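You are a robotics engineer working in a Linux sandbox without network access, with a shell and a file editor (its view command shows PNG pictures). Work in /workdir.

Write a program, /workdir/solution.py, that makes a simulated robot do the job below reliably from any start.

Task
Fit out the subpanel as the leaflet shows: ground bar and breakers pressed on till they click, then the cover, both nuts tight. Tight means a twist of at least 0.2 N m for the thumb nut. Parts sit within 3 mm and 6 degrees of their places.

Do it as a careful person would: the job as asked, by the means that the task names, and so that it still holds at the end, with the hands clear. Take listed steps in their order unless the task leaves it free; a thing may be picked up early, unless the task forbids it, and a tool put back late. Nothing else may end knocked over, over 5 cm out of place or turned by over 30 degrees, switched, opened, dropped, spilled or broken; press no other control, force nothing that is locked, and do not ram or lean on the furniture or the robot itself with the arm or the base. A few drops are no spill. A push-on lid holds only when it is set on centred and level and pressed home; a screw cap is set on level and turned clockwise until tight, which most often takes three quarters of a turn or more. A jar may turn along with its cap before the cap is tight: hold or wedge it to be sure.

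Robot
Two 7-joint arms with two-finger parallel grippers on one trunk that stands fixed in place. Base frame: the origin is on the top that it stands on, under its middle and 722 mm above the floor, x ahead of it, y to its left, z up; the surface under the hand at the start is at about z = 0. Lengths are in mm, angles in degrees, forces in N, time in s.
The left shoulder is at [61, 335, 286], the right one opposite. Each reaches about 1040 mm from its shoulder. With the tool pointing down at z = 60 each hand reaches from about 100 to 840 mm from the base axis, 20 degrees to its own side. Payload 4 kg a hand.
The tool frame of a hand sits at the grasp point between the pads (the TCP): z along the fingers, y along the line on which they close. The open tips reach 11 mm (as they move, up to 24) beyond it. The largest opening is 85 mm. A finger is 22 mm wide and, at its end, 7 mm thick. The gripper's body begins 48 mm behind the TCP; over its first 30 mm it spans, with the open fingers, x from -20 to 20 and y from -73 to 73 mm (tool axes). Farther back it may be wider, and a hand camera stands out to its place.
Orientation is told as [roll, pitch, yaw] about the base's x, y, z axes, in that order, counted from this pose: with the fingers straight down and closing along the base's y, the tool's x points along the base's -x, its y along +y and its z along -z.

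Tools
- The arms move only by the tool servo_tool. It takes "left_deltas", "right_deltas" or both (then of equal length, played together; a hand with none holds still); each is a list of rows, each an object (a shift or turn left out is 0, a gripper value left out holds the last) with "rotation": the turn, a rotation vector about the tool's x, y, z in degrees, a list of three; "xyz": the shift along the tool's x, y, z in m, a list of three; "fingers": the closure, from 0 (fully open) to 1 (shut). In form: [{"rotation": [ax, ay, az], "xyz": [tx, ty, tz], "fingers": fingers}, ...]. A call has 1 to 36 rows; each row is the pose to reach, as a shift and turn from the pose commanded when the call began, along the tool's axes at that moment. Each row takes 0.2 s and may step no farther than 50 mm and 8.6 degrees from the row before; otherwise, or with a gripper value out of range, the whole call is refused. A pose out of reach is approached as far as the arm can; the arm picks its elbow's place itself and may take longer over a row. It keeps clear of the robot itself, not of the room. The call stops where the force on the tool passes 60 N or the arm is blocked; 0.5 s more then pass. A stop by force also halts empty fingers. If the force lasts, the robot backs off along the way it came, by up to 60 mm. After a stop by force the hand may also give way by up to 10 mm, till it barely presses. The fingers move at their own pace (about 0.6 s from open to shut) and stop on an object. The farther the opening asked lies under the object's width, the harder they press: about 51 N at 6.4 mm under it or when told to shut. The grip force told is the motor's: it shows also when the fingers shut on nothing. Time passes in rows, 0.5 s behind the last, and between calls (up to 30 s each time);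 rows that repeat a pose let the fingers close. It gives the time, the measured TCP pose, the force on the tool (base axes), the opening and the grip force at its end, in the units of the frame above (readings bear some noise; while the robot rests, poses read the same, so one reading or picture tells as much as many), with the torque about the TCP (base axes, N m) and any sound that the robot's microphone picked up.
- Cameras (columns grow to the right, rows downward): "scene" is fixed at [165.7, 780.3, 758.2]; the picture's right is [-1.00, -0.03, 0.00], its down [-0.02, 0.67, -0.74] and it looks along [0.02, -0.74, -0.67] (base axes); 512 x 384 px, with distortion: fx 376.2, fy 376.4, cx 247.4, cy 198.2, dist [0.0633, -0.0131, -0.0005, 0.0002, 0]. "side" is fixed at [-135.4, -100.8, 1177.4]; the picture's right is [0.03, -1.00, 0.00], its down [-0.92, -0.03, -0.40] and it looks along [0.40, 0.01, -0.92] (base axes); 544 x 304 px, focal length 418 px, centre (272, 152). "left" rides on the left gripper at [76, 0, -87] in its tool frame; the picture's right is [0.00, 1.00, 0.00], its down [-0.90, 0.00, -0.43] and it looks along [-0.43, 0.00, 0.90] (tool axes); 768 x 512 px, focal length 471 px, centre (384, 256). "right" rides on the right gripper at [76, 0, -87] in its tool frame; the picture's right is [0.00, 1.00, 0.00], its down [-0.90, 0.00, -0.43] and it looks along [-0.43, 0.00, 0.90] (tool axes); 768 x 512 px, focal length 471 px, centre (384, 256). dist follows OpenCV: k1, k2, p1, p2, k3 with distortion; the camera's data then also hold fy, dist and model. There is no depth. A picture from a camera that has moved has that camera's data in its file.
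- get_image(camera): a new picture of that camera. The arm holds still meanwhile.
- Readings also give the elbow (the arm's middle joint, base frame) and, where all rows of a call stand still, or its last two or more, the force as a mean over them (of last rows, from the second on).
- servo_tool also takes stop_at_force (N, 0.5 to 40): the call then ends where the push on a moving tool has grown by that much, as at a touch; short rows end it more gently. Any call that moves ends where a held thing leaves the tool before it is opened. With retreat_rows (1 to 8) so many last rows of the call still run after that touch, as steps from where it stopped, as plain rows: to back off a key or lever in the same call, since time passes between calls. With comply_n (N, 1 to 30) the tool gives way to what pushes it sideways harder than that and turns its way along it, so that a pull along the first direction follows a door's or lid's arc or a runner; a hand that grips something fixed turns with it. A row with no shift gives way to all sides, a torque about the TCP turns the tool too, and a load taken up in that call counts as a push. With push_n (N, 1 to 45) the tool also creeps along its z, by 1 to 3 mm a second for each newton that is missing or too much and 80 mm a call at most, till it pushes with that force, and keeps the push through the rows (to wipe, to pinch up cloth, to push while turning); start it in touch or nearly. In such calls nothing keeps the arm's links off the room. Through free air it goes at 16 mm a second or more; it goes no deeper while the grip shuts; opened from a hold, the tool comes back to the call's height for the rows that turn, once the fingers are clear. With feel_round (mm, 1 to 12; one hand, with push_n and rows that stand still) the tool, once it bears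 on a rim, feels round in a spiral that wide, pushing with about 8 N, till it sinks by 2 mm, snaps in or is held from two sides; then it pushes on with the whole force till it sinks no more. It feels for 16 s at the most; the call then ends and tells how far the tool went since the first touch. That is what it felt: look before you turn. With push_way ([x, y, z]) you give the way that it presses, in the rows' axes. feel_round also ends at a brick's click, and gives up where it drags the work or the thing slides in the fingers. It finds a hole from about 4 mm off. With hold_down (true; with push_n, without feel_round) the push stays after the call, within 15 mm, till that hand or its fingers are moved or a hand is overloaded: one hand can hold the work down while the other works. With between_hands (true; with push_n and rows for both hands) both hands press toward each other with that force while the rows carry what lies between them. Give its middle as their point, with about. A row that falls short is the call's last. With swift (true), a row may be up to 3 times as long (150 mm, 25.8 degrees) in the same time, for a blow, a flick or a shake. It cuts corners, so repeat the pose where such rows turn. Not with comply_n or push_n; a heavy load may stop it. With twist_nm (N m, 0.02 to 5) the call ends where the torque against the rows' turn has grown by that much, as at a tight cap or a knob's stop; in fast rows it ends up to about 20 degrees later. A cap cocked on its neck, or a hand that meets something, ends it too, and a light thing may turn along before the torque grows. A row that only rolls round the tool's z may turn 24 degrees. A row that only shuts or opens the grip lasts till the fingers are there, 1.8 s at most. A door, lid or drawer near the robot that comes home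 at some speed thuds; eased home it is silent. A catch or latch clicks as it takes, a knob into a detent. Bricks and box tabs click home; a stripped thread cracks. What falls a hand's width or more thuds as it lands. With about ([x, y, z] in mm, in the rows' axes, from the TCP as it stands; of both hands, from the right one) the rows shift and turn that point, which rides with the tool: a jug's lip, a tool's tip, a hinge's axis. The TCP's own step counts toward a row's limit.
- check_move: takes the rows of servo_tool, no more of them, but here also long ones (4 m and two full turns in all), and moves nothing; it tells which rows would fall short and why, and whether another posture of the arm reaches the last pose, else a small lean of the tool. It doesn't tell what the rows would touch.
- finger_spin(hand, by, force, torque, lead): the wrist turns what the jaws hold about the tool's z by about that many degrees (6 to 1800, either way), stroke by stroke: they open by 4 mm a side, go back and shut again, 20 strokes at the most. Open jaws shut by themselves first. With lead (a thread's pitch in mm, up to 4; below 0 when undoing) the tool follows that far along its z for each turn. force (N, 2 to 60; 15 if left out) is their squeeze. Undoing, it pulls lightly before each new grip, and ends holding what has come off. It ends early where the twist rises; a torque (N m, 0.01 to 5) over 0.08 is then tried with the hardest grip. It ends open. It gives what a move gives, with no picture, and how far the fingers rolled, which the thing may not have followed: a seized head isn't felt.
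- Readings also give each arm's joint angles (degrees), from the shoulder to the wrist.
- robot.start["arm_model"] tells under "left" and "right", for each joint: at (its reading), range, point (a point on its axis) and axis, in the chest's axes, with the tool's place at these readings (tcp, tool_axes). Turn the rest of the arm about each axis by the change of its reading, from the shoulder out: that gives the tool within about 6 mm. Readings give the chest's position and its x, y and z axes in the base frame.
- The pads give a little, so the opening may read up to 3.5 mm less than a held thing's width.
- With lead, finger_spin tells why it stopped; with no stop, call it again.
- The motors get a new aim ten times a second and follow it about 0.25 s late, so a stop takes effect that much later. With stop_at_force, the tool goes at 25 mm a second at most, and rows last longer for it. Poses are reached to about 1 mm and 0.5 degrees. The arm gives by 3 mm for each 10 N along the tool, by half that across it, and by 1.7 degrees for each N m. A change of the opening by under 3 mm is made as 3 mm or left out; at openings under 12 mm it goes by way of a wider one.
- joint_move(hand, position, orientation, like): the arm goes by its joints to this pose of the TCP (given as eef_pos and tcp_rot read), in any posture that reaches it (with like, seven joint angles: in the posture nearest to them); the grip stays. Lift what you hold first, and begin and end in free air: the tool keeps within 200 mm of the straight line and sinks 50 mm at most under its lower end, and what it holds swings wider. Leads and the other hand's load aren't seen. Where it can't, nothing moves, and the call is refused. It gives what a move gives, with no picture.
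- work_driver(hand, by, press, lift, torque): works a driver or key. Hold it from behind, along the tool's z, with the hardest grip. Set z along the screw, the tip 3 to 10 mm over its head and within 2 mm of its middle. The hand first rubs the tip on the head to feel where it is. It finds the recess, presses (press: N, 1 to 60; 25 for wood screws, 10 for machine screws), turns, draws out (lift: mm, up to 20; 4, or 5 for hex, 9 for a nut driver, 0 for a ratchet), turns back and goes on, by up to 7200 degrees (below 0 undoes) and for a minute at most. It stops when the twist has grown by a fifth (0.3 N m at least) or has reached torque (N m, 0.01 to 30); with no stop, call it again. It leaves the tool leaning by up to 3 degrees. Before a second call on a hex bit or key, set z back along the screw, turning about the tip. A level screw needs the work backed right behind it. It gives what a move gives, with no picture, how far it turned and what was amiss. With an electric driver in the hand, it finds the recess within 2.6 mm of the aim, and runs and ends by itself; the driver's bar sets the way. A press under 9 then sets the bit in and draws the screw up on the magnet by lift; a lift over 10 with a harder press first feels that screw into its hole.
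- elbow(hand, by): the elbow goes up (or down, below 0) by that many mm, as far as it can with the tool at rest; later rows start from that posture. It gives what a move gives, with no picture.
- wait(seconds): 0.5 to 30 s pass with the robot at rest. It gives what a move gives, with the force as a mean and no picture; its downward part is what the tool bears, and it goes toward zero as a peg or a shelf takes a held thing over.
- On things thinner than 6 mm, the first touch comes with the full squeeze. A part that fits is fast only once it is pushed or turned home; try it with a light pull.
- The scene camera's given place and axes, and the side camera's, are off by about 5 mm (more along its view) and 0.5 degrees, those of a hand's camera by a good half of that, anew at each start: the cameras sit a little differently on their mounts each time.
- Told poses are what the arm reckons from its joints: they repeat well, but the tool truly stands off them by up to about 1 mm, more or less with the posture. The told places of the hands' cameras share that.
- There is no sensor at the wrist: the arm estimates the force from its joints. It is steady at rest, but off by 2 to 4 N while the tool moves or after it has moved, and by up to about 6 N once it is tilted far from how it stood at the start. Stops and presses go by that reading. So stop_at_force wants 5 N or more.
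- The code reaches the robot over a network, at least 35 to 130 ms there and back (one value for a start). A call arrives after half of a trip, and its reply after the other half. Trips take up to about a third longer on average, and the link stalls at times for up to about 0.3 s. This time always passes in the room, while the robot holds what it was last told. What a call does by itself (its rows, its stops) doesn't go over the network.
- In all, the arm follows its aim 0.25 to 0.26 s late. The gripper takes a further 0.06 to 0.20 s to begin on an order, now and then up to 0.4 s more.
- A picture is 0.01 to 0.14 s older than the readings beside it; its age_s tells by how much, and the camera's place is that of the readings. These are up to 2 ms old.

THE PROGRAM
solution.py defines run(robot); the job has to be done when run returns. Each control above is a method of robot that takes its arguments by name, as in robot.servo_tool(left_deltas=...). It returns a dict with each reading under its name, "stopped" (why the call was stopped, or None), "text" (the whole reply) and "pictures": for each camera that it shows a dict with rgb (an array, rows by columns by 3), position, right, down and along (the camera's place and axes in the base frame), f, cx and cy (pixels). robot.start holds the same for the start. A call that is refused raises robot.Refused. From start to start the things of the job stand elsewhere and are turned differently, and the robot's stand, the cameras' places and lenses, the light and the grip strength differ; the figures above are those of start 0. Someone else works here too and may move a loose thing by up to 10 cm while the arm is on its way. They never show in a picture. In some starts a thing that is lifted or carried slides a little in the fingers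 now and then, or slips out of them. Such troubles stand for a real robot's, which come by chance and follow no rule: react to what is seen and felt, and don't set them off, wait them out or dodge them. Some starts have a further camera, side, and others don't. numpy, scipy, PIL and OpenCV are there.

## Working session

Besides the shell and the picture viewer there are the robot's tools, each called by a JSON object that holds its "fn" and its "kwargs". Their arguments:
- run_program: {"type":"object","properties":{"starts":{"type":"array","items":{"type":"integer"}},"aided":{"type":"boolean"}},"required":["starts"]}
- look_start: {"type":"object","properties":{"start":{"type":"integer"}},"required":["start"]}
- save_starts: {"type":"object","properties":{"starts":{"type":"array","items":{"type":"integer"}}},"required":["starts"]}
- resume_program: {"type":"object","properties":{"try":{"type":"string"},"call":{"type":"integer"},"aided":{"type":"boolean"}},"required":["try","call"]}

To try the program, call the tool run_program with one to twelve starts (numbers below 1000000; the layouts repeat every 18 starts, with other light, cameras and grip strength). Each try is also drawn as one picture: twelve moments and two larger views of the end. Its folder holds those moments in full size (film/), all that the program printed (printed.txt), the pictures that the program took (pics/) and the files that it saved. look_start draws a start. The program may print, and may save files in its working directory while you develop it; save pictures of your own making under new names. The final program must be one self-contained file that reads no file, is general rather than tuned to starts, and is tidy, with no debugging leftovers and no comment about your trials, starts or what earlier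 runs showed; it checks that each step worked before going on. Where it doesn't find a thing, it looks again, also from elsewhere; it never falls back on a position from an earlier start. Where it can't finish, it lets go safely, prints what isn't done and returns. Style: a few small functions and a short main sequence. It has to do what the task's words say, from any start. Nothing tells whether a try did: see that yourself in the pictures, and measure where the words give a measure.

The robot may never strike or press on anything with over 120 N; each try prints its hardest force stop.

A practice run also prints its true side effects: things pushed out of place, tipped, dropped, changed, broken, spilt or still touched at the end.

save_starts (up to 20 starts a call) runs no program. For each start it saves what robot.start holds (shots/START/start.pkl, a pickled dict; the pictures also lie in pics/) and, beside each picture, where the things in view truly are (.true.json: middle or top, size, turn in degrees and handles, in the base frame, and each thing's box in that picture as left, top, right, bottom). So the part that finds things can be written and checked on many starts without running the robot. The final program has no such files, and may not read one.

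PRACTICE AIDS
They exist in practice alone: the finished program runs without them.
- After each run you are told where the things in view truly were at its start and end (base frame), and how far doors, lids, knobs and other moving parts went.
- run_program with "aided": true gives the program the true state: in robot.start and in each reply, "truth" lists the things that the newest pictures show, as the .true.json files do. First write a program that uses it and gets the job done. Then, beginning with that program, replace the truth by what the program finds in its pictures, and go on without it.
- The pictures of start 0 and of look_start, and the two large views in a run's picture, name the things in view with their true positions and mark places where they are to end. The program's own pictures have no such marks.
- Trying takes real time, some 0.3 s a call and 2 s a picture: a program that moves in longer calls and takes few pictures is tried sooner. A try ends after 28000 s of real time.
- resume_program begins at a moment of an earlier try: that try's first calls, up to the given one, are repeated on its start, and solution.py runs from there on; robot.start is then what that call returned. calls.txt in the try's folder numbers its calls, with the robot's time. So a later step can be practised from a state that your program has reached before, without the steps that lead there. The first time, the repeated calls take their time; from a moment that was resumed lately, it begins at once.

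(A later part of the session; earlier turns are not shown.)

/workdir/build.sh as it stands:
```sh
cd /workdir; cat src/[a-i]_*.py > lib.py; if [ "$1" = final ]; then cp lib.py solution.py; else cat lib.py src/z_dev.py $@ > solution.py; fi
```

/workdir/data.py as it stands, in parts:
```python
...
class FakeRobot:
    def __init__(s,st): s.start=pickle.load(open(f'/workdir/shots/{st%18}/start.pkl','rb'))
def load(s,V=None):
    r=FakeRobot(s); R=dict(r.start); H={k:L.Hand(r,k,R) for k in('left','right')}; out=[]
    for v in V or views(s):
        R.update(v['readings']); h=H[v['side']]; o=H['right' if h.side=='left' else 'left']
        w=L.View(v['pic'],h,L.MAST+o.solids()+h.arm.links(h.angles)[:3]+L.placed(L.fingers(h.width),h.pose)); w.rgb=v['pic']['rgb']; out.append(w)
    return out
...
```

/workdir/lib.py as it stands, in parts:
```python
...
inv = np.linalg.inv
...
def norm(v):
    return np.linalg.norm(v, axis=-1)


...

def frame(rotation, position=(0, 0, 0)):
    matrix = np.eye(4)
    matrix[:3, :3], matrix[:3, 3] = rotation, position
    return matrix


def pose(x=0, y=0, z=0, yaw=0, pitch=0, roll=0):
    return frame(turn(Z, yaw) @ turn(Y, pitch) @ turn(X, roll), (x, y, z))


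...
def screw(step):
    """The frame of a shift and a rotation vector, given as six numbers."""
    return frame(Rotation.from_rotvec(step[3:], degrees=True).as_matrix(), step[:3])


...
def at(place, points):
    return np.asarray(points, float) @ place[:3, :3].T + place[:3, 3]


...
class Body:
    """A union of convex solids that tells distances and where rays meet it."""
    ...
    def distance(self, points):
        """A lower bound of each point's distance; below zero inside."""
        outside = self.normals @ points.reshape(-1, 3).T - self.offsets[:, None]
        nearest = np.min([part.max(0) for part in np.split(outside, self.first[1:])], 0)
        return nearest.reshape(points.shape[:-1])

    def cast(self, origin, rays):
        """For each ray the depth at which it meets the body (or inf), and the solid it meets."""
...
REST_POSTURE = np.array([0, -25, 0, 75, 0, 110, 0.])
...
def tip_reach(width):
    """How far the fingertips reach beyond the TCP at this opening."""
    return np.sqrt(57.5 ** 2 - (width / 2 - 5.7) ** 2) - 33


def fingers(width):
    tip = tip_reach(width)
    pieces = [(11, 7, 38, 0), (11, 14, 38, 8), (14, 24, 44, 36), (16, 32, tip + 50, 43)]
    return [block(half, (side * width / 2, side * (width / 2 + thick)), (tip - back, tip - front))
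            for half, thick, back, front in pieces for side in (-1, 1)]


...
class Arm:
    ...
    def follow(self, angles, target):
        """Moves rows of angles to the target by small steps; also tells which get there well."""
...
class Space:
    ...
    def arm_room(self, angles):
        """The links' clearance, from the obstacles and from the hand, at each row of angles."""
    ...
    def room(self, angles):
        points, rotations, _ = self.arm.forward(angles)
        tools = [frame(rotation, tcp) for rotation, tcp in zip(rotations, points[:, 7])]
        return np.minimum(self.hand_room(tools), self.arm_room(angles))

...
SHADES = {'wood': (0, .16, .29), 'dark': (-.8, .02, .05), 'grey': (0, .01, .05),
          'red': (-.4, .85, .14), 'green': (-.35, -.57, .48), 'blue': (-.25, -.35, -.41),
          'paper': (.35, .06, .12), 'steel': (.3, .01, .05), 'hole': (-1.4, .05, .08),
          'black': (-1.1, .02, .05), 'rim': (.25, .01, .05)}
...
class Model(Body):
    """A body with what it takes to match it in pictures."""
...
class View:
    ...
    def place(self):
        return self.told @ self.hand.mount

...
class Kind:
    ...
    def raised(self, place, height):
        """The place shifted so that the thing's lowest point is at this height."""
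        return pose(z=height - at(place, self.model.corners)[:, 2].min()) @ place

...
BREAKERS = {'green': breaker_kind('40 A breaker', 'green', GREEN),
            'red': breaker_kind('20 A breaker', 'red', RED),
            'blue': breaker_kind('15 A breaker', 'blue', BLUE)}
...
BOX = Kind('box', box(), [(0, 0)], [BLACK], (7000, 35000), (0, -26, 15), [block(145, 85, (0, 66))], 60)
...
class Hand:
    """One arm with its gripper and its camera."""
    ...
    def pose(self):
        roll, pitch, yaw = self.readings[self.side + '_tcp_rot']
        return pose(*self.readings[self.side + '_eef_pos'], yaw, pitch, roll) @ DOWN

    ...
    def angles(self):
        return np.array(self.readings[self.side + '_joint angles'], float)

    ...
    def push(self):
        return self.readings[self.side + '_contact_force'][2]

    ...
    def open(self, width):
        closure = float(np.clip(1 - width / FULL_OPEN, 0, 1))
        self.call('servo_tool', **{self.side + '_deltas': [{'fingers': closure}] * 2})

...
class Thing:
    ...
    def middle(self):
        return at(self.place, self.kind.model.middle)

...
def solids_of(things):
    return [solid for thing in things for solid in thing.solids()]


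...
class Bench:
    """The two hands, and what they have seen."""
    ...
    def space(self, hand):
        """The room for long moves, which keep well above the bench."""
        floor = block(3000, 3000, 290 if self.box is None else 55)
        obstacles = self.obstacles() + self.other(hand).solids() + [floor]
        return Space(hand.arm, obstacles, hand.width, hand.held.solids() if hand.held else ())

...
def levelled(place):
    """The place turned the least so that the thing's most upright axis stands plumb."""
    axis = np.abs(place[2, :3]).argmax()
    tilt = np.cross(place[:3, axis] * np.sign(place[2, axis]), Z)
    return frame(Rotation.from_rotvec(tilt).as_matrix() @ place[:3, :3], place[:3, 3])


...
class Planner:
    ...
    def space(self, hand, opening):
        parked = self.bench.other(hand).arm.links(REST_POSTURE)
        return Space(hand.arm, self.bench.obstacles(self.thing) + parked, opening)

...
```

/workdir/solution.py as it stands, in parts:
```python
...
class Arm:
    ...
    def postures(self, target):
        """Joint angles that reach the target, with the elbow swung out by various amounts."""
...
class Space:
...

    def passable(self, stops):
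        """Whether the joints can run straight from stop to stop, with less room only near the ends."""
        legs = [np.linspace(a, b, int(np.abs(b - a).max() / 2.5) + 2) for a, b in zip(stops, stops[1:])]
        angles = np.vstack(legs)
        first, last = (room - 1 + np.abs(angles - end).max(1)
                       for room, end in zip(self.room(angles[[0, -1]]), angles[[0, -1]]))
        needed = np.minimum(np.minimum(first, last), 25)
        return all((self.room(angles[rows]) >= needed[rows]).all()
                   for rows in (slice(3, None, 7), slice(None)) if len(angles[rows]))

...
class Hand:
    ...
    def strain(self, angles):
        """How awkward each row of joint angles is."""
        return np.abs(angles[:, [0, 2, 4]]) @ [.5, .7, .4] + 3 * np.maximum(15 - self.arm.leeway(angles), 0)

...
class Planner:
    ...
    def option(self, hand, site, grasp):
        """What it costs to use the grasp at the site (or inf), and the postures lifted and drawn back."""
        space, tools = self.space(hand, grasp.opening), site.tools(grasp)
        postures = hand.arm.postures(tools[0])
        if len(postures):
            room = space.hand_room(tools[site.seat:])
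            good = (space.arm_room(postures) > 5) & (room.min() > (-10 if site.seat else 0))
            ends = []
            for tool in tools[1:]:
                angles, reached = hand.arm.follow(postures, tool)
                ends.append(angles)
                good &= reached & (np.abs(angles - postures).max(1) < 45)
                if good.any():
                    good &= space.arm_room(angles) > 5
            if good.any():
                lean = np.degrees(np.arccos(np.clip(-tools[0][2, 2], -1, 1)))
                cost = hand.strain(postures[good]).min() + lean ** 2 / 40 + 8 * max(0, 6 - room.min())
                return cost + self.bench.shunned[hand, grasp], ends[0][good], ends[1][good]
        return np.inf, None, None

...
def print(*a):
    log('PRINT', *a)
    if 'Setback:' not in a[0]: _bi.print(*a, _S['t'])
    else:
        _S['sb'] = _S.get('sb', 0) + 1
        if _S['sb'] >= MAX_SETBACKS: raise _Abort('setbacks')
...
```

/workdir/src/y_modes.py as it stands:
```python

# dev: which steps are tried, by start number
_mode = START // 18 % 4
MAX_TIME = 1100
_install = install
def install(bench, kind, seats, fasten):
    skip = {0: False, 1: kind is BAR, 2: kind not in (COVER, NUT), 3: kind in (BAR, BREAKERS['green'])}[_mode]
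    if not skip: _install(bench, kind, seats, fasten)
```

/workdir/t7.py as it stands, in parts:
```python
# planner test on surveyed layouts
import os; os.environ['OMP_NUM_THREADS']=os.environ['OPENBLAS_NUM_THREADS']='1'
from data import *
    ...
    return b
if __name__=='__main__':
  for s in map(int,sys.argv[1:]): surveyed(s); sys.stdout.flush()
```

```bash
cd /workdir && cat > mock.py <<'E'
"""Crude offline stand-in for the robot, to shake out logic errors. usage: mock.py START [drop_rate]"""
import os; os.environ['OMP_NUM_THREADS']=os.environ['OPENBLAS_NUM_THREADS']='1'
import sys,pickle,runpy,numpy as np,cv2
import lib as L
from lib import pose,at,inv,norm,screw
K={k.name:k for k in [*L.BREAKERS.values(),L.BAR,L.NUT,L.COVER,L.BOX]}
def rgb_of(c):
    b,rg,gb=L.SHADES[c]; g=4.85+b-(rg-gb)/3; return np.exp([g+rg,g,g-gb])-12
class Mock:
    class Refused(Exception): pass
    def __init__(s,st,drop=0,move=0):
        s.start=pickle.load(open(f'/workdir/shots/{st%18}/start.pkl','rb')); s.R={k:v for k,v in s.start.items() if k.startswith(('left_','right_','time'))}
        s.H={k:L.Hand(s,k,s.R) for k in('left','right')}; s.rng=np.random.default_rng(st); s.drop=drop; s.move=move
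        s.box,leaf,top,_,_,loose=pickle.load(open(f'/workdir/sv/sv{st%18}.pkl','rb'))
        s.T=[L.Thing(K[n],P) for n,P in loose]; s.leaf=L.Model(leaf); s.top=top
        s.held={k:None for k in s.H}; s.cmd={k:h.pose for k,h in s.H.items()}; s.fixed=[]
    def set(s,side,P,ang=None):
        h=s.H[side]
        if ang is None: ang=h.arm.follow(h.angles[None],P)[0][0]
        s.R[side+'_joint angles']=list(ang); s.R[side+'_eef_pos']=list(P[:3,3]); s.R[side+'_tcp_rot']=list(L.Rotation.from_matrix((P@L.DOWN)[:3,:3]).as_euler('xyz',degrees=True))
        if s.held[side]: t,rel=s.held[side]; t.place=P@rel
    def reply(s,dt,stopped=None,text=''):
        s.R['time_s']+=dt; return dict(s.R,stopped=stopped,text=text,pictures={})
    def floor(s,t):
        m=at(inv(s.box),t.middle)
        if abs(m[0])<150 and abs(m[1])<90: return {L.BAR:4,L.COVER:66,L.NUT:73.3 if abs(m[0])>120 else 2.5}.get(t.kind,17 if m[1]<10 else 2.5)
        return 0
    def fall(s,side):
        t,_=s.held[side]; s.held[side]=None; s.R[side+'_width']=0.
        if t.kind is not L.COVER:
            P=pose(*(t.middle+s.rng.normal(0,15,3))[:2],yaw=s.rng.uniform(0,360))@t.kind.rests[s.rng.integers(len(t.kind.rests))]; t.place=P
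        else: t.place=L.levelled(t.place)
        t.place=t.kind.raised(t.place,s.floor(t)); print('MOCK drop',t.kind.name,t.middle.round(),s.R['time_s'])
    def joint_move(s,hand,position,orientation,like):
        h=s.H[hand]; d=np.abs(h.angles-like).max(); P=pose(*position,*orientation[::-1])@L.DOWN; s.set(hand,P,np.array(like)); s.cmd[hand]=P
        if s.held[hand] and s.rng.random()<s.drop: s.fall(hand); return s.reply(1,'the held thing left the tool')
        if not s.held[hand] and s.rng.random()<s.move:
            t=min((t for t in s.T if t not in s.fixed),key=lambda t:norm(t.middle-position))
            for _ in range(30):
                P=pose(*s.rng.uniform(-70,70,2))@t.place; others=L.Body(L.solids_of([u for u in s.T if u is not t]+[L.Thing(L.BOX,s.box)])+L.MAST)
                if others.distance(at(P,t.kind.skin)).min()>20: t.place=P; print('MOCK moved',t.kind.name); break
        return s.reply(d/20+.7)
    def servo_tool(s,left_deltas=None,right_deltas=None,stop_at_force=None,**k):
        side,rows=('left',left_deltas) if left_deltas else ('right',right_deltas); assert 1<=len(rows)<=36
        base=s.cmd[side]; prev=np.zeros(6); text=''; h=s.H[side]
        for r in rows:
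            st=np.r_[np.array(r.get('xyz',[0,0,0]))*1000,r.get('rotation',[0,0,0])]
            if norm((st-prev)[:3])>50 or norm((st-prev)[3:])>8.6: raise s.Refused('row too long')
            prev=st; P=s.cmd[side]=base@screw(st); F=0
            if s.held[side]:
                t,rel=s.held[side]; pen=s.floor(t)-at(P@rel,t.kind.model.corners)[:,2].min()
                if pen>0:
                    P=pose(z=pen)@P; F=3*pen
                    if F>20 and t not in s.fixed and s.floor(t)>0: s.fixed.append(t); text='heard: snap'
            s.set(side,P); s.R[side+'_contact_force']=[0,0,F]
            if stop_at_force and F>stop_at_force: return s.reply(2,"stopped: on the row's line")
            if 'fingers' in r:
                w=85*(1-r['fingers']); inside=None
                if s.held[side]:
                    if w>h.width+1: t=s.held[side][0]; s.held[side]=None; t.place=t.kind.raised(t.place,s.floor(t)) if t not in s.fixed else t.place
                    else: w=h.width
                elif w<h.width:
                    g=np.array([(x,y,z) for x in(-10,0,10) for y in np.arange(-h.width/2,h.width/2,.25) for z in np.arange(-15,L.tip_reach(h.width)+2,2)])
                    for t in s.T:
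                        m=t.kind.model.distance(at(inv(t.place)@P,g))<=0
                        if m.any() and np.ptp(g[m,1])>w:
                            w=np.ptp(g[m,1]); mid=(g[m,1].max()+g[m,1].min())/2
                            if t not in s.fixed: s.held[side]=(t,pose(y=-mid)@inv(P)@t.place); s.set(side,P)
                            break
                s.R[side+'_width']=w
        return s.reply(.2*len(rows)+.6,text=text)
    def wait(s,seconds): return s.reply(seconds)
    def check_move(s,**k): return s.reply(0)
    def finger_spin(s,hand,by,force=15,torque=None,lead=0):
        h=s.H[hand]
        if not s.held[hand]: return s.reply(3,'the grip shut on nothing')
        t=s.held[hand][0]; P=s.cmd[hand]=pose(z=-5.3)@h.pose; s.set(hand,P); s.held[hand]=None; s.fixed.append(t); s.R[hand+'_width']=34
        return s.reply(170,'the twist at the wrist rose to the torque asked for')
    def get_image(s,camera):
        C=s.H[camera].pose@L.CAMERA; f=471.4; W,H=768,512; uv=np.indices((W,H)).transpose(2,1,0).astype(float)
        rays=np.dstack([(uv-[383.5,255.5])/f,np.ones((H,W))])@C[:3,:3].T; o=C[:3,3]
        d=np.where(rays[...,2]<-1e-3,-o[2]/np.minimum(rays[...,2],-1e-3),1e5); g=o+rays*d[...,None]
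        mask=np.zeros((400,400),np.uint8); cv2.fillConvexPoly(mask,np.int32((s.top+1200)/6),1); mask=cv2.dilate(mask,np.ones((5,5)))
        ij=np.clip((g[...,:2]+1200)/6,0,399).astype(int); im=np.where(mask[ij[...,1],ij[...,0]][...,None]>0,rgb_of('wood'),rgb_of('grey'))
        h=s.H[camera]; fing=L.Model([(r,'black') for r,_ in L.fingers(h.width)])
        for m,P in [(t.kind.model,t.place) for t in s.T]+[(L.BOX.model,s.box),(s.leaf,np.eye(4)),(fing,h.pose)]:
            c=at(inv(C)@P,m.corners)
            if c[:,2].max()<5: continue
            px=c[:,:2]/np.maximum(c[:,2:],5)*f+[383.5,255.5]; (x0,y0),(x1,y1)=np.clip(px.min(0)-2,0,[W,H]).astype(int),np.clip(px.max(0)+2,0,[W,H]).astype(int)
            for y in range(y0,y1,40):
                w=np.s_[y:min(y+40,y1),x0:x1]; r=rays[w]
                if not r.size: continue
                dd,k=m.cast(at(inv(P),o),r.reshape(-1,3)@P[:3,:3]); dd=dd.reshape(r.shape[:2]); hit=dd<d[w]
                col=np.array([rgb_of(c) for c in m.colours])[k].reshape(r.shape); im[w][hit]=col[hit]; d[w][hit]=dd[hit]
        im=np.clip(cv2.GaussianBlur(im,(0,0),.6)+s.rng.normal(0,1.5,im.shape),0,255).astype(np.uint8); s.last=im
        return dict(stopped=None,text='',pictures={camera:dict(rgb=im,position=list(o),right=list(C[:3,0]),down=list(C[:3,1]),along=list(C[:3,2]),f=f,cx=384,cy=256)})
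if __name__=='__main__':
    st=int(sys.argv[1]); d=f'/tmp/mock/m_start{st}'; os.makedirs(d,exist_ok=True); os.chdir(d)
    m=Mock(st,*map(float,sys.argv[2:])); runpy.run_path('/workdir/solution.py')['run'](m)
    print('fixed',len(m.fixed),[(t.kind.name[:4],at(inv(m.box),t.place[:3,3]).round(1).tolist()) for t in m.fixed])
E
mkdir -p sv; cp /tmp/sv*.pkl sv/; ls sv | wc -l; sh build.sh src/y_modes.py; (timeout 570 python mock.py 3 > /tmp/m3.out 2>&1 &) ; timeout 570 python mock.py 41 2>&1 | tail; cat /tmp/m3.out; grep -v "  joint\|  servo" /tmp/mock/m_start41/log.txt | cut -c1-200 | tail -32
```

```text
18
The subpanel is fitted out. 576.597890341726
fixed 2 [('thum', [-129.2, -0.0, 68.0]), ('thum', [129.2, -0.1, 68.0])]
   151 c77   seen
   151 c77   seen 15 A 0.81 d0.1; 15 A 0.89 d0.0; thum 0.76 d0.1; 20 A 0.92 d0.0;
   151 c77   seen 15 A 0.74 d0.1; 15 A 0.92 d0.1;
   151 c77   seen cove 0.82 d0.1; 20 A 0.80 d0.1;
   151 c77 PLAN cover right w12 lean 2/0 cost 64 [311.8, -500.3, 11.0, 0.4, -2.1, -176.3] -> SEAT [300.9, -181.5, 66.1, -0.0, -0.0, -90.0] cpu 0
   161 c82   pic 19 right
   161 c82   seen cove 0.84 d0.1;
   170 c87   pic 20 right
   170 c87   HELD cove met 0.93 moved [0.0, -0.1, 0.0, -0.0, -0.1, 0.0]
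   175 c90   pic 21 right
   175 c90   HELD cove met 0.87 moved [0.0, -0.0, 0.0, -0.0, -0.0, 0.0]
   179 c93   LOWER cove gap 0.16 off [0.0, -0.0, 0.2, -0.0, -0.0, 0.0]
   182 c96 PLAN thumb nut right w26 lean 0/0 cost 68 [292.0, 159.2, -0.0, 0.0, 0.0, -6.0] -> SEAT [300.8, -52.3, 68.0, -0.0, -0.0, -90.0] cpu 1
   189 c101   pic 22 right
   189 c101   seen 15 A 0.89 d0.0; thum 0.91 d0.0; 20 A 0.80 d0.0; 15 A 0.91 d0.1;
   198 c106   pic 23 right
   198 c106   HELD thum met 0.73 moved [-0.0, 0.0, -0.0, 0.1, 0.0, 0.0]
   203 c109   pic 24 right
   203 c109   HELD thum met 0.73 moved [0.0, -0.0, -0.1, -0.2, 0.0, 0.2]
   207 c112   LOWER thum gap 5.34 off [0.0, -0.0, 5.3, -0.0, -0.0, 0.0]
   377 c113     finge r [300.8, -52.3, 97.1, -0.1, -0.0, -89.7] F [0.0, 0.0, 13.02] w 34.0  the twist at the wrist rose to the torque asked for 
   379 c114 PLAN thumb nut right w26 lean 0/0 cost 89 [194.1, 343.0, -0.0, 0.0, 0.0, -4.6] -> SEAT [300.9, -310.7, 68.1, -0.0, -0.0, -90.0] cpu 0
   385 c118   pic 25 right
   385 c118   seen thum 0.90 d0.1; 15 A 0.74 d0.1;
   394 c123   pic 26 right
   394 c123   HELD thum met 0.76 moved [-0.0, 0.0, -0.0, 0.1, 0.1, -0.2]
   401 c126   pic 27 right
   401 c126   HELD thum met 0.8 moved [0.1, -0.0, -0.1, 0.0, -0.0, 0.0]
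   405 c129   LOWER thum gap 5.34 off [0.0, -0.0, 5.3, -0.0, 0.0, 0.0]
   575 c130     finge r [300.9, -310.7, 97.1, 0.1, -0.1, 149.9] F [0.0, 0.0, 8.51] w 34.0  the twist at the wrist rose to the torque asked for 
   577 c131 PRINT The subpanel is fitted out.
   577 c131 END cpu 57.41
```

```bash
cd /workdir && sleep 100; cat /tmp/m3.out; grep "PLAN\|PRINT\|ABORT\|Error" /tmp/mock/m_start3/log.txt | cut -c1-200 | tail -32
```

```text
abort setbacks
fixed 4 [('grou', [0.1, 50.0, 4.2]), ('40 A', [-76.1, -26.0, 17.0]), ('20 A', [-38.0, -25.9, 17.1]), ('20 A', [-12.5, -25.9, 17.1])]
   161 c77 PLAN ground bar right w32 lean 30/60 cost 394 [224.6, 24.5, 7.6, 90.0, 0.0, 76.8] ->  [408.9, 228.9, 60.0, -135.0, -90.0, 0.0] cpu 6
   200 c98 PLAN ground bar left w12 lean 30/60 cost 181 [408.9, 228.9, 60.0, -135.0, -90.0, 0.0] ->  [660.0, 270.0, 0.0, 0.0, 0.0, 180.0] cpu 1
   244 c121 PLAN ground bar left w12 lean 0/0 cost 35 [660.0, 270.0, 0.0, 0.0, 0.0, 180.0] -> SEAT [351.9, -280.7, 2.5, -0.0, 0.0, 90.1] cpu 0
   288 c146 PLAN 40 A breaker left w72 lean 30/60 cost 268 [312.3, -27.1, 24.7, 142.3, -90.0, 0.0] ->  [510.0, 120.0, 0.0, 0.0, 0.0, 45.0] cpu 1
   326 c166 PLAN 40 A breaker left w42 lean 0/0 cost 47 [510.0, 120.0, 0.0, 0.0, 0.0, 45.0] -> SEAT [275.8, -204.6, 16.0, 0.0, -0.0, -89.9] cpu 0
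   371 c191 PLAN 20 A breaker left w72 lean 45/45 cost 260 [52.1, -94.6, 12.0, -176.1, -90.0, 0.0] ->  [540.0, 210.0, 0.0, 0.0, 0.0, 45.0] cpu 1
   415 c214 PLAN 20 A breaker left w42 lean 0/0 cost 42 [540.0, 210.0, 0.0, 0.0, 0.0, 45.0] -> SEAT [275.8, -242.7, 16.0, 0.0, -0.0, -89.9] cpu 0
   449 c235 PLAN 20 A breaker left w72 lean 45/45 cost 243 [617.0, 7.9, 12.0, -57.8, -90.0, 0.0] ->  [570.0, 120.0, 0.0, 0.0, 0.0, 90.0] cpu 1
   496 c258 PLAN 20 A breaker left w42 lean 0/0 cost 46 [570.0, 120.0, 0.0, 0.0, 0.0, 90.0] -> SEAT [275.9, -268.1, 16.0, 0.0, -0.0, -89.9] cpu 0
   537 c281 PLAN 20 A breaker left w72 lean 60/30 cost 285 [30.9, 119.9, 12.0, 166.9, -90.0, 0.0] ->  [420.0, 240.0, 0.0, 0.0, 0.0, 45.0] cpu 1
   538 c282 PRINT Setback: the left arm found no free way.
   538 c282 PLAN 20 A breaker right w72 lean 60/30 cost 324 [30.9, 119.9, 12.0, 166.9, -90.0, 0.0] ->  [330.0, -30.0, 0.0, 0.0, 0.0, 45.0] cpu 1
   538 c282 PRINT Setback: the left arm found no free way.
   538 c282 PLAN 20 A breaker left w72 lean 60/30 cost 405 [30.9, 119.9, 12.0, 166.9, -90.0, 0.0] ->  [420.0, 240.0, 0.0, 0.0, 0.0, 45.0] cpu 1
   539 c283 PRINT Setback: the left arm found no free way.
   539 c283 PLAN 20 A breaker right w72 lean 60/30 cost 444 [30.9, 119.9, 12.0, 166.9, -90.0, 0.0] ->  [330.0, -30.0, 0.0, 0.0, 0.0, 45.0] cpu 1
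   539 c283 PRINT Setback: the left arm found no free way.
   539 c283 PLAN 20 A breaker left w72 lean 60/30 cost 525 [30.9, 119.9, 12.0, 166.9, -90.0, 0.0] ->  [420.0, 240.0, 0.0, 0.0, 0.0, 45.0] cpu 1
   540 c284 PRINT Setback: the left arm found no free way.
   540 c284 PLAN 20 A breaker right w72 lean 60/30 cost 564 [30.9, 119.9, 12.0, 166.9, -90.0, 0.0] ->  [330.0, -30.0, 0.0, 0.0, 0.0, 45.0] cpu 1
   540 c284 PRINT Setback: the left arm found no free way.
   540 c284 PLAN 20 A breaker left w72 lean 60/30 cost 645 [30.9, 119.9, 12.0, 166.9, -90.0, 0.0] ->  [420.0, 240.0, 0.0, 0.0, 0.0, 45.0] cpu 1
   541 c285 PRINT Setback: the left arm found no free way.
   541 c285 PLAN 20 A breaker right w72 lean 60/30 cost 684 [30.9, 119.9, 12.0, 166.9, -90.0, 0.0] ->  [330.0, -30.0, 0.0, 0.0, 0.0, 45.0] cpu 1
   541 c285 PRINT Setback: the left arm found no free way.
   541 c285 ABORT setbacks
```

```bash
cd /workdir && tail -32 /tmp/mock/m_start3/log.txt | head -16 | cut -c1-200; ls /tmp/mock/m_start3 | tail -1; python -W ignore -c "
import pickle,numpy as np,lib as L
from rp import *
st=pickle.load(open(sorted(glob.glob('/tmp/mock/m_start3/st*.pkl'))[-1],'rb'))
b=L.Bench(FakeRobot(3),[]); b.hands[0].readings.update(st['readings']); h=b.hands[0]; print(h.angles,h.arm.low,h.arm.high,b.hands[1].angles)
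b.box=st['box']; b.leaflet=st['leaflet']; b.fixed=[L.Thing(K[n_],p) for n_,p in st['fixed']];b.loose=[L.Thing(K[n_],p,sc) for n_,p,sc in st['loose']]
sp=b.space(h); print(sp.room(h.angles[None]),sp.arm_room(h.angles[None]), sp.room(np.r_[L.REST_POSTURE[:6],0][None]))
"
```

```text
   524 c273   HELD 20 A met 0.82 moved [0.0, -0.0, -0.1, -0.0, -0.1, 0.1]
   524 c274     servo l [275.8, -267.9, 176.2, 0.0, 0.1, 90.4] F [0, 0, 0] w 41.75   
   527 c275     servo l [275.8, -267.9, 139.0, 0.0, 0.1, 90.4] F [0, 0, 0] w 41.75 {'stop_at_force': 8}  
   529 c276     servo l [275.8, -267.9, 106.0, 0.0, 0.1, 90.4] F [0, 0, 0] w 41.75 {'stop_at_force': 8}  
   531 c277     servo l [275.8, -267.9, 88.4, 0.0, 0.1, 90.4] F [0.0, 0.0, 13.15] w 41.75 {'stop_at_force': 8} stopped: on the row's line 
   531 c277   LOWER 20 A gap 1.38 off [-0.0, 0.0, 1.4, 0.0, 0.0, 0.0]
   532 c278     servo l [275.8, -267.9, 88.4, 0.0, 0.1, 90.4] F [0.0, 0.0, 20.65] w 41.75   ['heard: snap']
   533 c279     servo l [275.8, -267.9, 88.4, 0.0, 0.1, 90.4] F [0.0, 0.0, 13.15] w 41.75   
   534 c280     servo l [275.8, -267.9, 84.0, 0.0, 0.1, 90.4] F [0, 0, 0] w 49.75   
   537 c281     servo l [275.9, -267.9, 171.7, 0.0, 0.1, 90.4] F [0, 0, 0] w 49.75   
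   537 c281 PLAN 20 A breaker left w72 lean 60/30 cost 285 [30.9, 119.9, 12.0, 166.9, -90.0, 0.0] ->  [420.0, 240.0, 0.0, 0.0, 0.0, 45.0] cpu 1
   538 c282     servo l [275.9, -267.9, 171.7, 0.0, 0.1, 90.4] F [0, 0, 0] w 85.0   
   538 c282 PRINT Setback: the left arm found no free way.
   538 c282 PLAN 20 A breaker right w72 lean 60/30 cost 324 [30.9, 119.9, 12.0, 166.9, -90.0, 0.0] ->  [330.0, -30.0, 0.0, 0.0, 0.0, 45.0] cpu 1
   538 c282 PRINT Setback: the left arm found no free way.
   538 c282 PLAN 20 A breaker left w72 lean 60/30 cost 405 [30.9, 119.9, 12.0, 166.9, -90.0, 0.0] ->  [420.0, 240.0, 0.0, 0.0, 0.0, 45.0] cpu 1
st045.pkl
[70.09 51.24  0.15 50.44 -0.18 78.32 19.69] [-175. -126. -175.    2. -175. -117. -175.] [175. 126. 175. 145. 175. 117. 175.] [  0. -25.   0.  75.   0. 110. 120.]
[16.08] [16.08] [69.98]
```

```bash
cd /workdir && cat > ed.py <<'E'
def sub(f,a,b):
    f='/workdir/src/'+[g for g in sorted(__import__('os').listdir('/workdir/src')) if g.startswith(f)][0]
    s=open(f).read(); assert s.count(a)==1,(f,a,s.count(a)); open(f,'w').write(s.replace(a,b))
def between(f,a,b,new):
    """replace from the start of a up to (not including) b; b=None -> end of file"""
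    f='/workdir/src/'+[g for g in sorted(__import__('os').listdir('/workdir/src')) if g.startswith(f)][0]
    s=open(f).read(); assert s.count(a)==1,(f,a,s.count(a)); i=s.index(a); j=len(s) if b is None else s.index(b,i+1)
    open(f,'w').write(s[:i]+new+s[j:])
E
python - <<'E'
from ed import *
between('c',"    def passable(self, stops):",None,'''    def passable(self, start, end):
        """Whether the joints can run straight from posture to posture, with less room only near the ends."""
        angles = np.linspace(start, end, int(np.abs(end - start).max() / 2.5) + 3)
        first, last = (room - 1 + np.abs(angles - stop).max(1)
                       for room, stop in zip(self.room(angles[[0, -1]]), (start, end)))
        needed = np.minimum(np.minimum(first, last), 25)
        return all((self.room(angles[rows]) >= needed[rows]).all()
                   for rows in (slice(len(angles) // 2 % 7, None, 7), slice(None)))

    def route(self, start, end):
        """Stops that lead clear of everything from one posture to another, or None."""
        if self.passable(start, end):
            return [start, end]
        dice = np.random.default_rng(0)
        trees = [[start]], [[end]]
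        for attempt in range(400):
            grown, other, spread = trees[attempt % 2], trees[1 - attempt % 2], min(attempt / 80, 1)
            path = grown[dice.integers(len(grown)) * (dice.random() < .7 * spread)]
            joints = np.where(dice.random(7) < spread, dice.random(7) < .5, [0, 1, 1, 1, 0, 0, 0])
            stop = path[-1] + (REST_POSTURE - path[-1]) * joints * dice.uniform(.1, .25 + .75 * spread)
            stop = (stop + dice.normal(0, 15 * spread, 7)).clip(self.arm.low + 8, self.arm.high - 8)
            if self.room(stop[None])[0] > 25 and self.passable(path[-1], stop):
                grown.append(path + [stop])
                for rest in sorted(other, key=lambda rest: np.abs(rest[-1] - stop).max())[:2]:
                    if self.passable(stop, rest[-1]):
                        return (grown[-1] + rest[::-1])[::-1 if attempt % 2 else 1]
        return None
''')
sub('h',"""            good = (space.arm_room(postures) > 5) & (room.min() > (-10 if site.seat else 0))
            ends = []
""","""            arm_room, ends = space.arm_room(postures), []
            good = (arm_room > 5) & (room.min() > (-10 if site.seat else 0))
""")
sub('h',"""                    good &= space.arm_room(angles) > 5
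""","""                    arm_room = np.minimum(arm_room, space.arm_room(angles))
                    good &= arm_room > 5
""")
sub('h',"cost = hand.strain(postures[good]).min() + lean ** 2 / 40 + 8 * max(0, 6 - room.min())","""cost = (hand.strain(postures) + 2 * np.maximum(50 - arm_room, 0))[good].min()
                cost += lean ** 2 / 40 + 8 * max(0, 6 - room.min())""")
E
sh build.sh src/y_modes.py; echo "MAX_TIME=3000" >> solution.py; (timeout 570 python mock.py 3 > /tmp/m3.out 2>&1 &) ; timeout 570 python mock.py 8 2>&1 | tail; cat /tmp/m3.out; grep -h "PRINT\|ABORT\|Error" /tmp/mock/m_start[38]/log.txt | cut -c1-200 | tail -32
```

```text
The subpanel is fitted out. 1552.5852801654717
fixed 10 [('grou', [0.1, 50.1, 4.1]), ('40 A', [-76.2, -26.0, 17.0]), ('20 A', [-38.1, -25.8, 17.1]), ('20 A', [-12.6, -26.0, 17.0]), ('20 A', [38.2, -25.9, 17.1]), ('15 A', [12.6, -25.8, 17.1]), ('15 A', [63.4, -26.0, 17.1]), ('15 A', [88.9, -26.0, 17.0]), ('thum', [-129.1, 0.2, 68.0]), ('thum', [129.2, -0.0, 68.1])]
The subpanel is fitted out. 1347.602441900306
fixed 10 [('grou', [-0.1, 50.0, 4.3]), ('40 A', [-76.2, -26.0, 17.0]), ('20 A', [-38.0, -26.0, 17.1]), ('20 A', [-12.7, -26.0, 17.0]), ('20 A', [38.2, -26.0, 17.1]), ('15 A', [12.7, -26.0, 17.0]), ('15 A', [63.5, -26.0, 17.0]), ('15 A', [88.9, -26.0, 17.0]), ('thum', [-129.2, -0.0, 68.0]), ('thum', [129.2, -0.0, 68.0])]
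  1348 c546 PRINT The subpanel is fitted out.
   771 c413 PRINT Setback: the right arm found no free way.
  1553 c646 PRINT The subpanel is fitted out.
```

```bash
cd /workdir && sh build.sh src/y_modes.py
```

```text
(no output)
```

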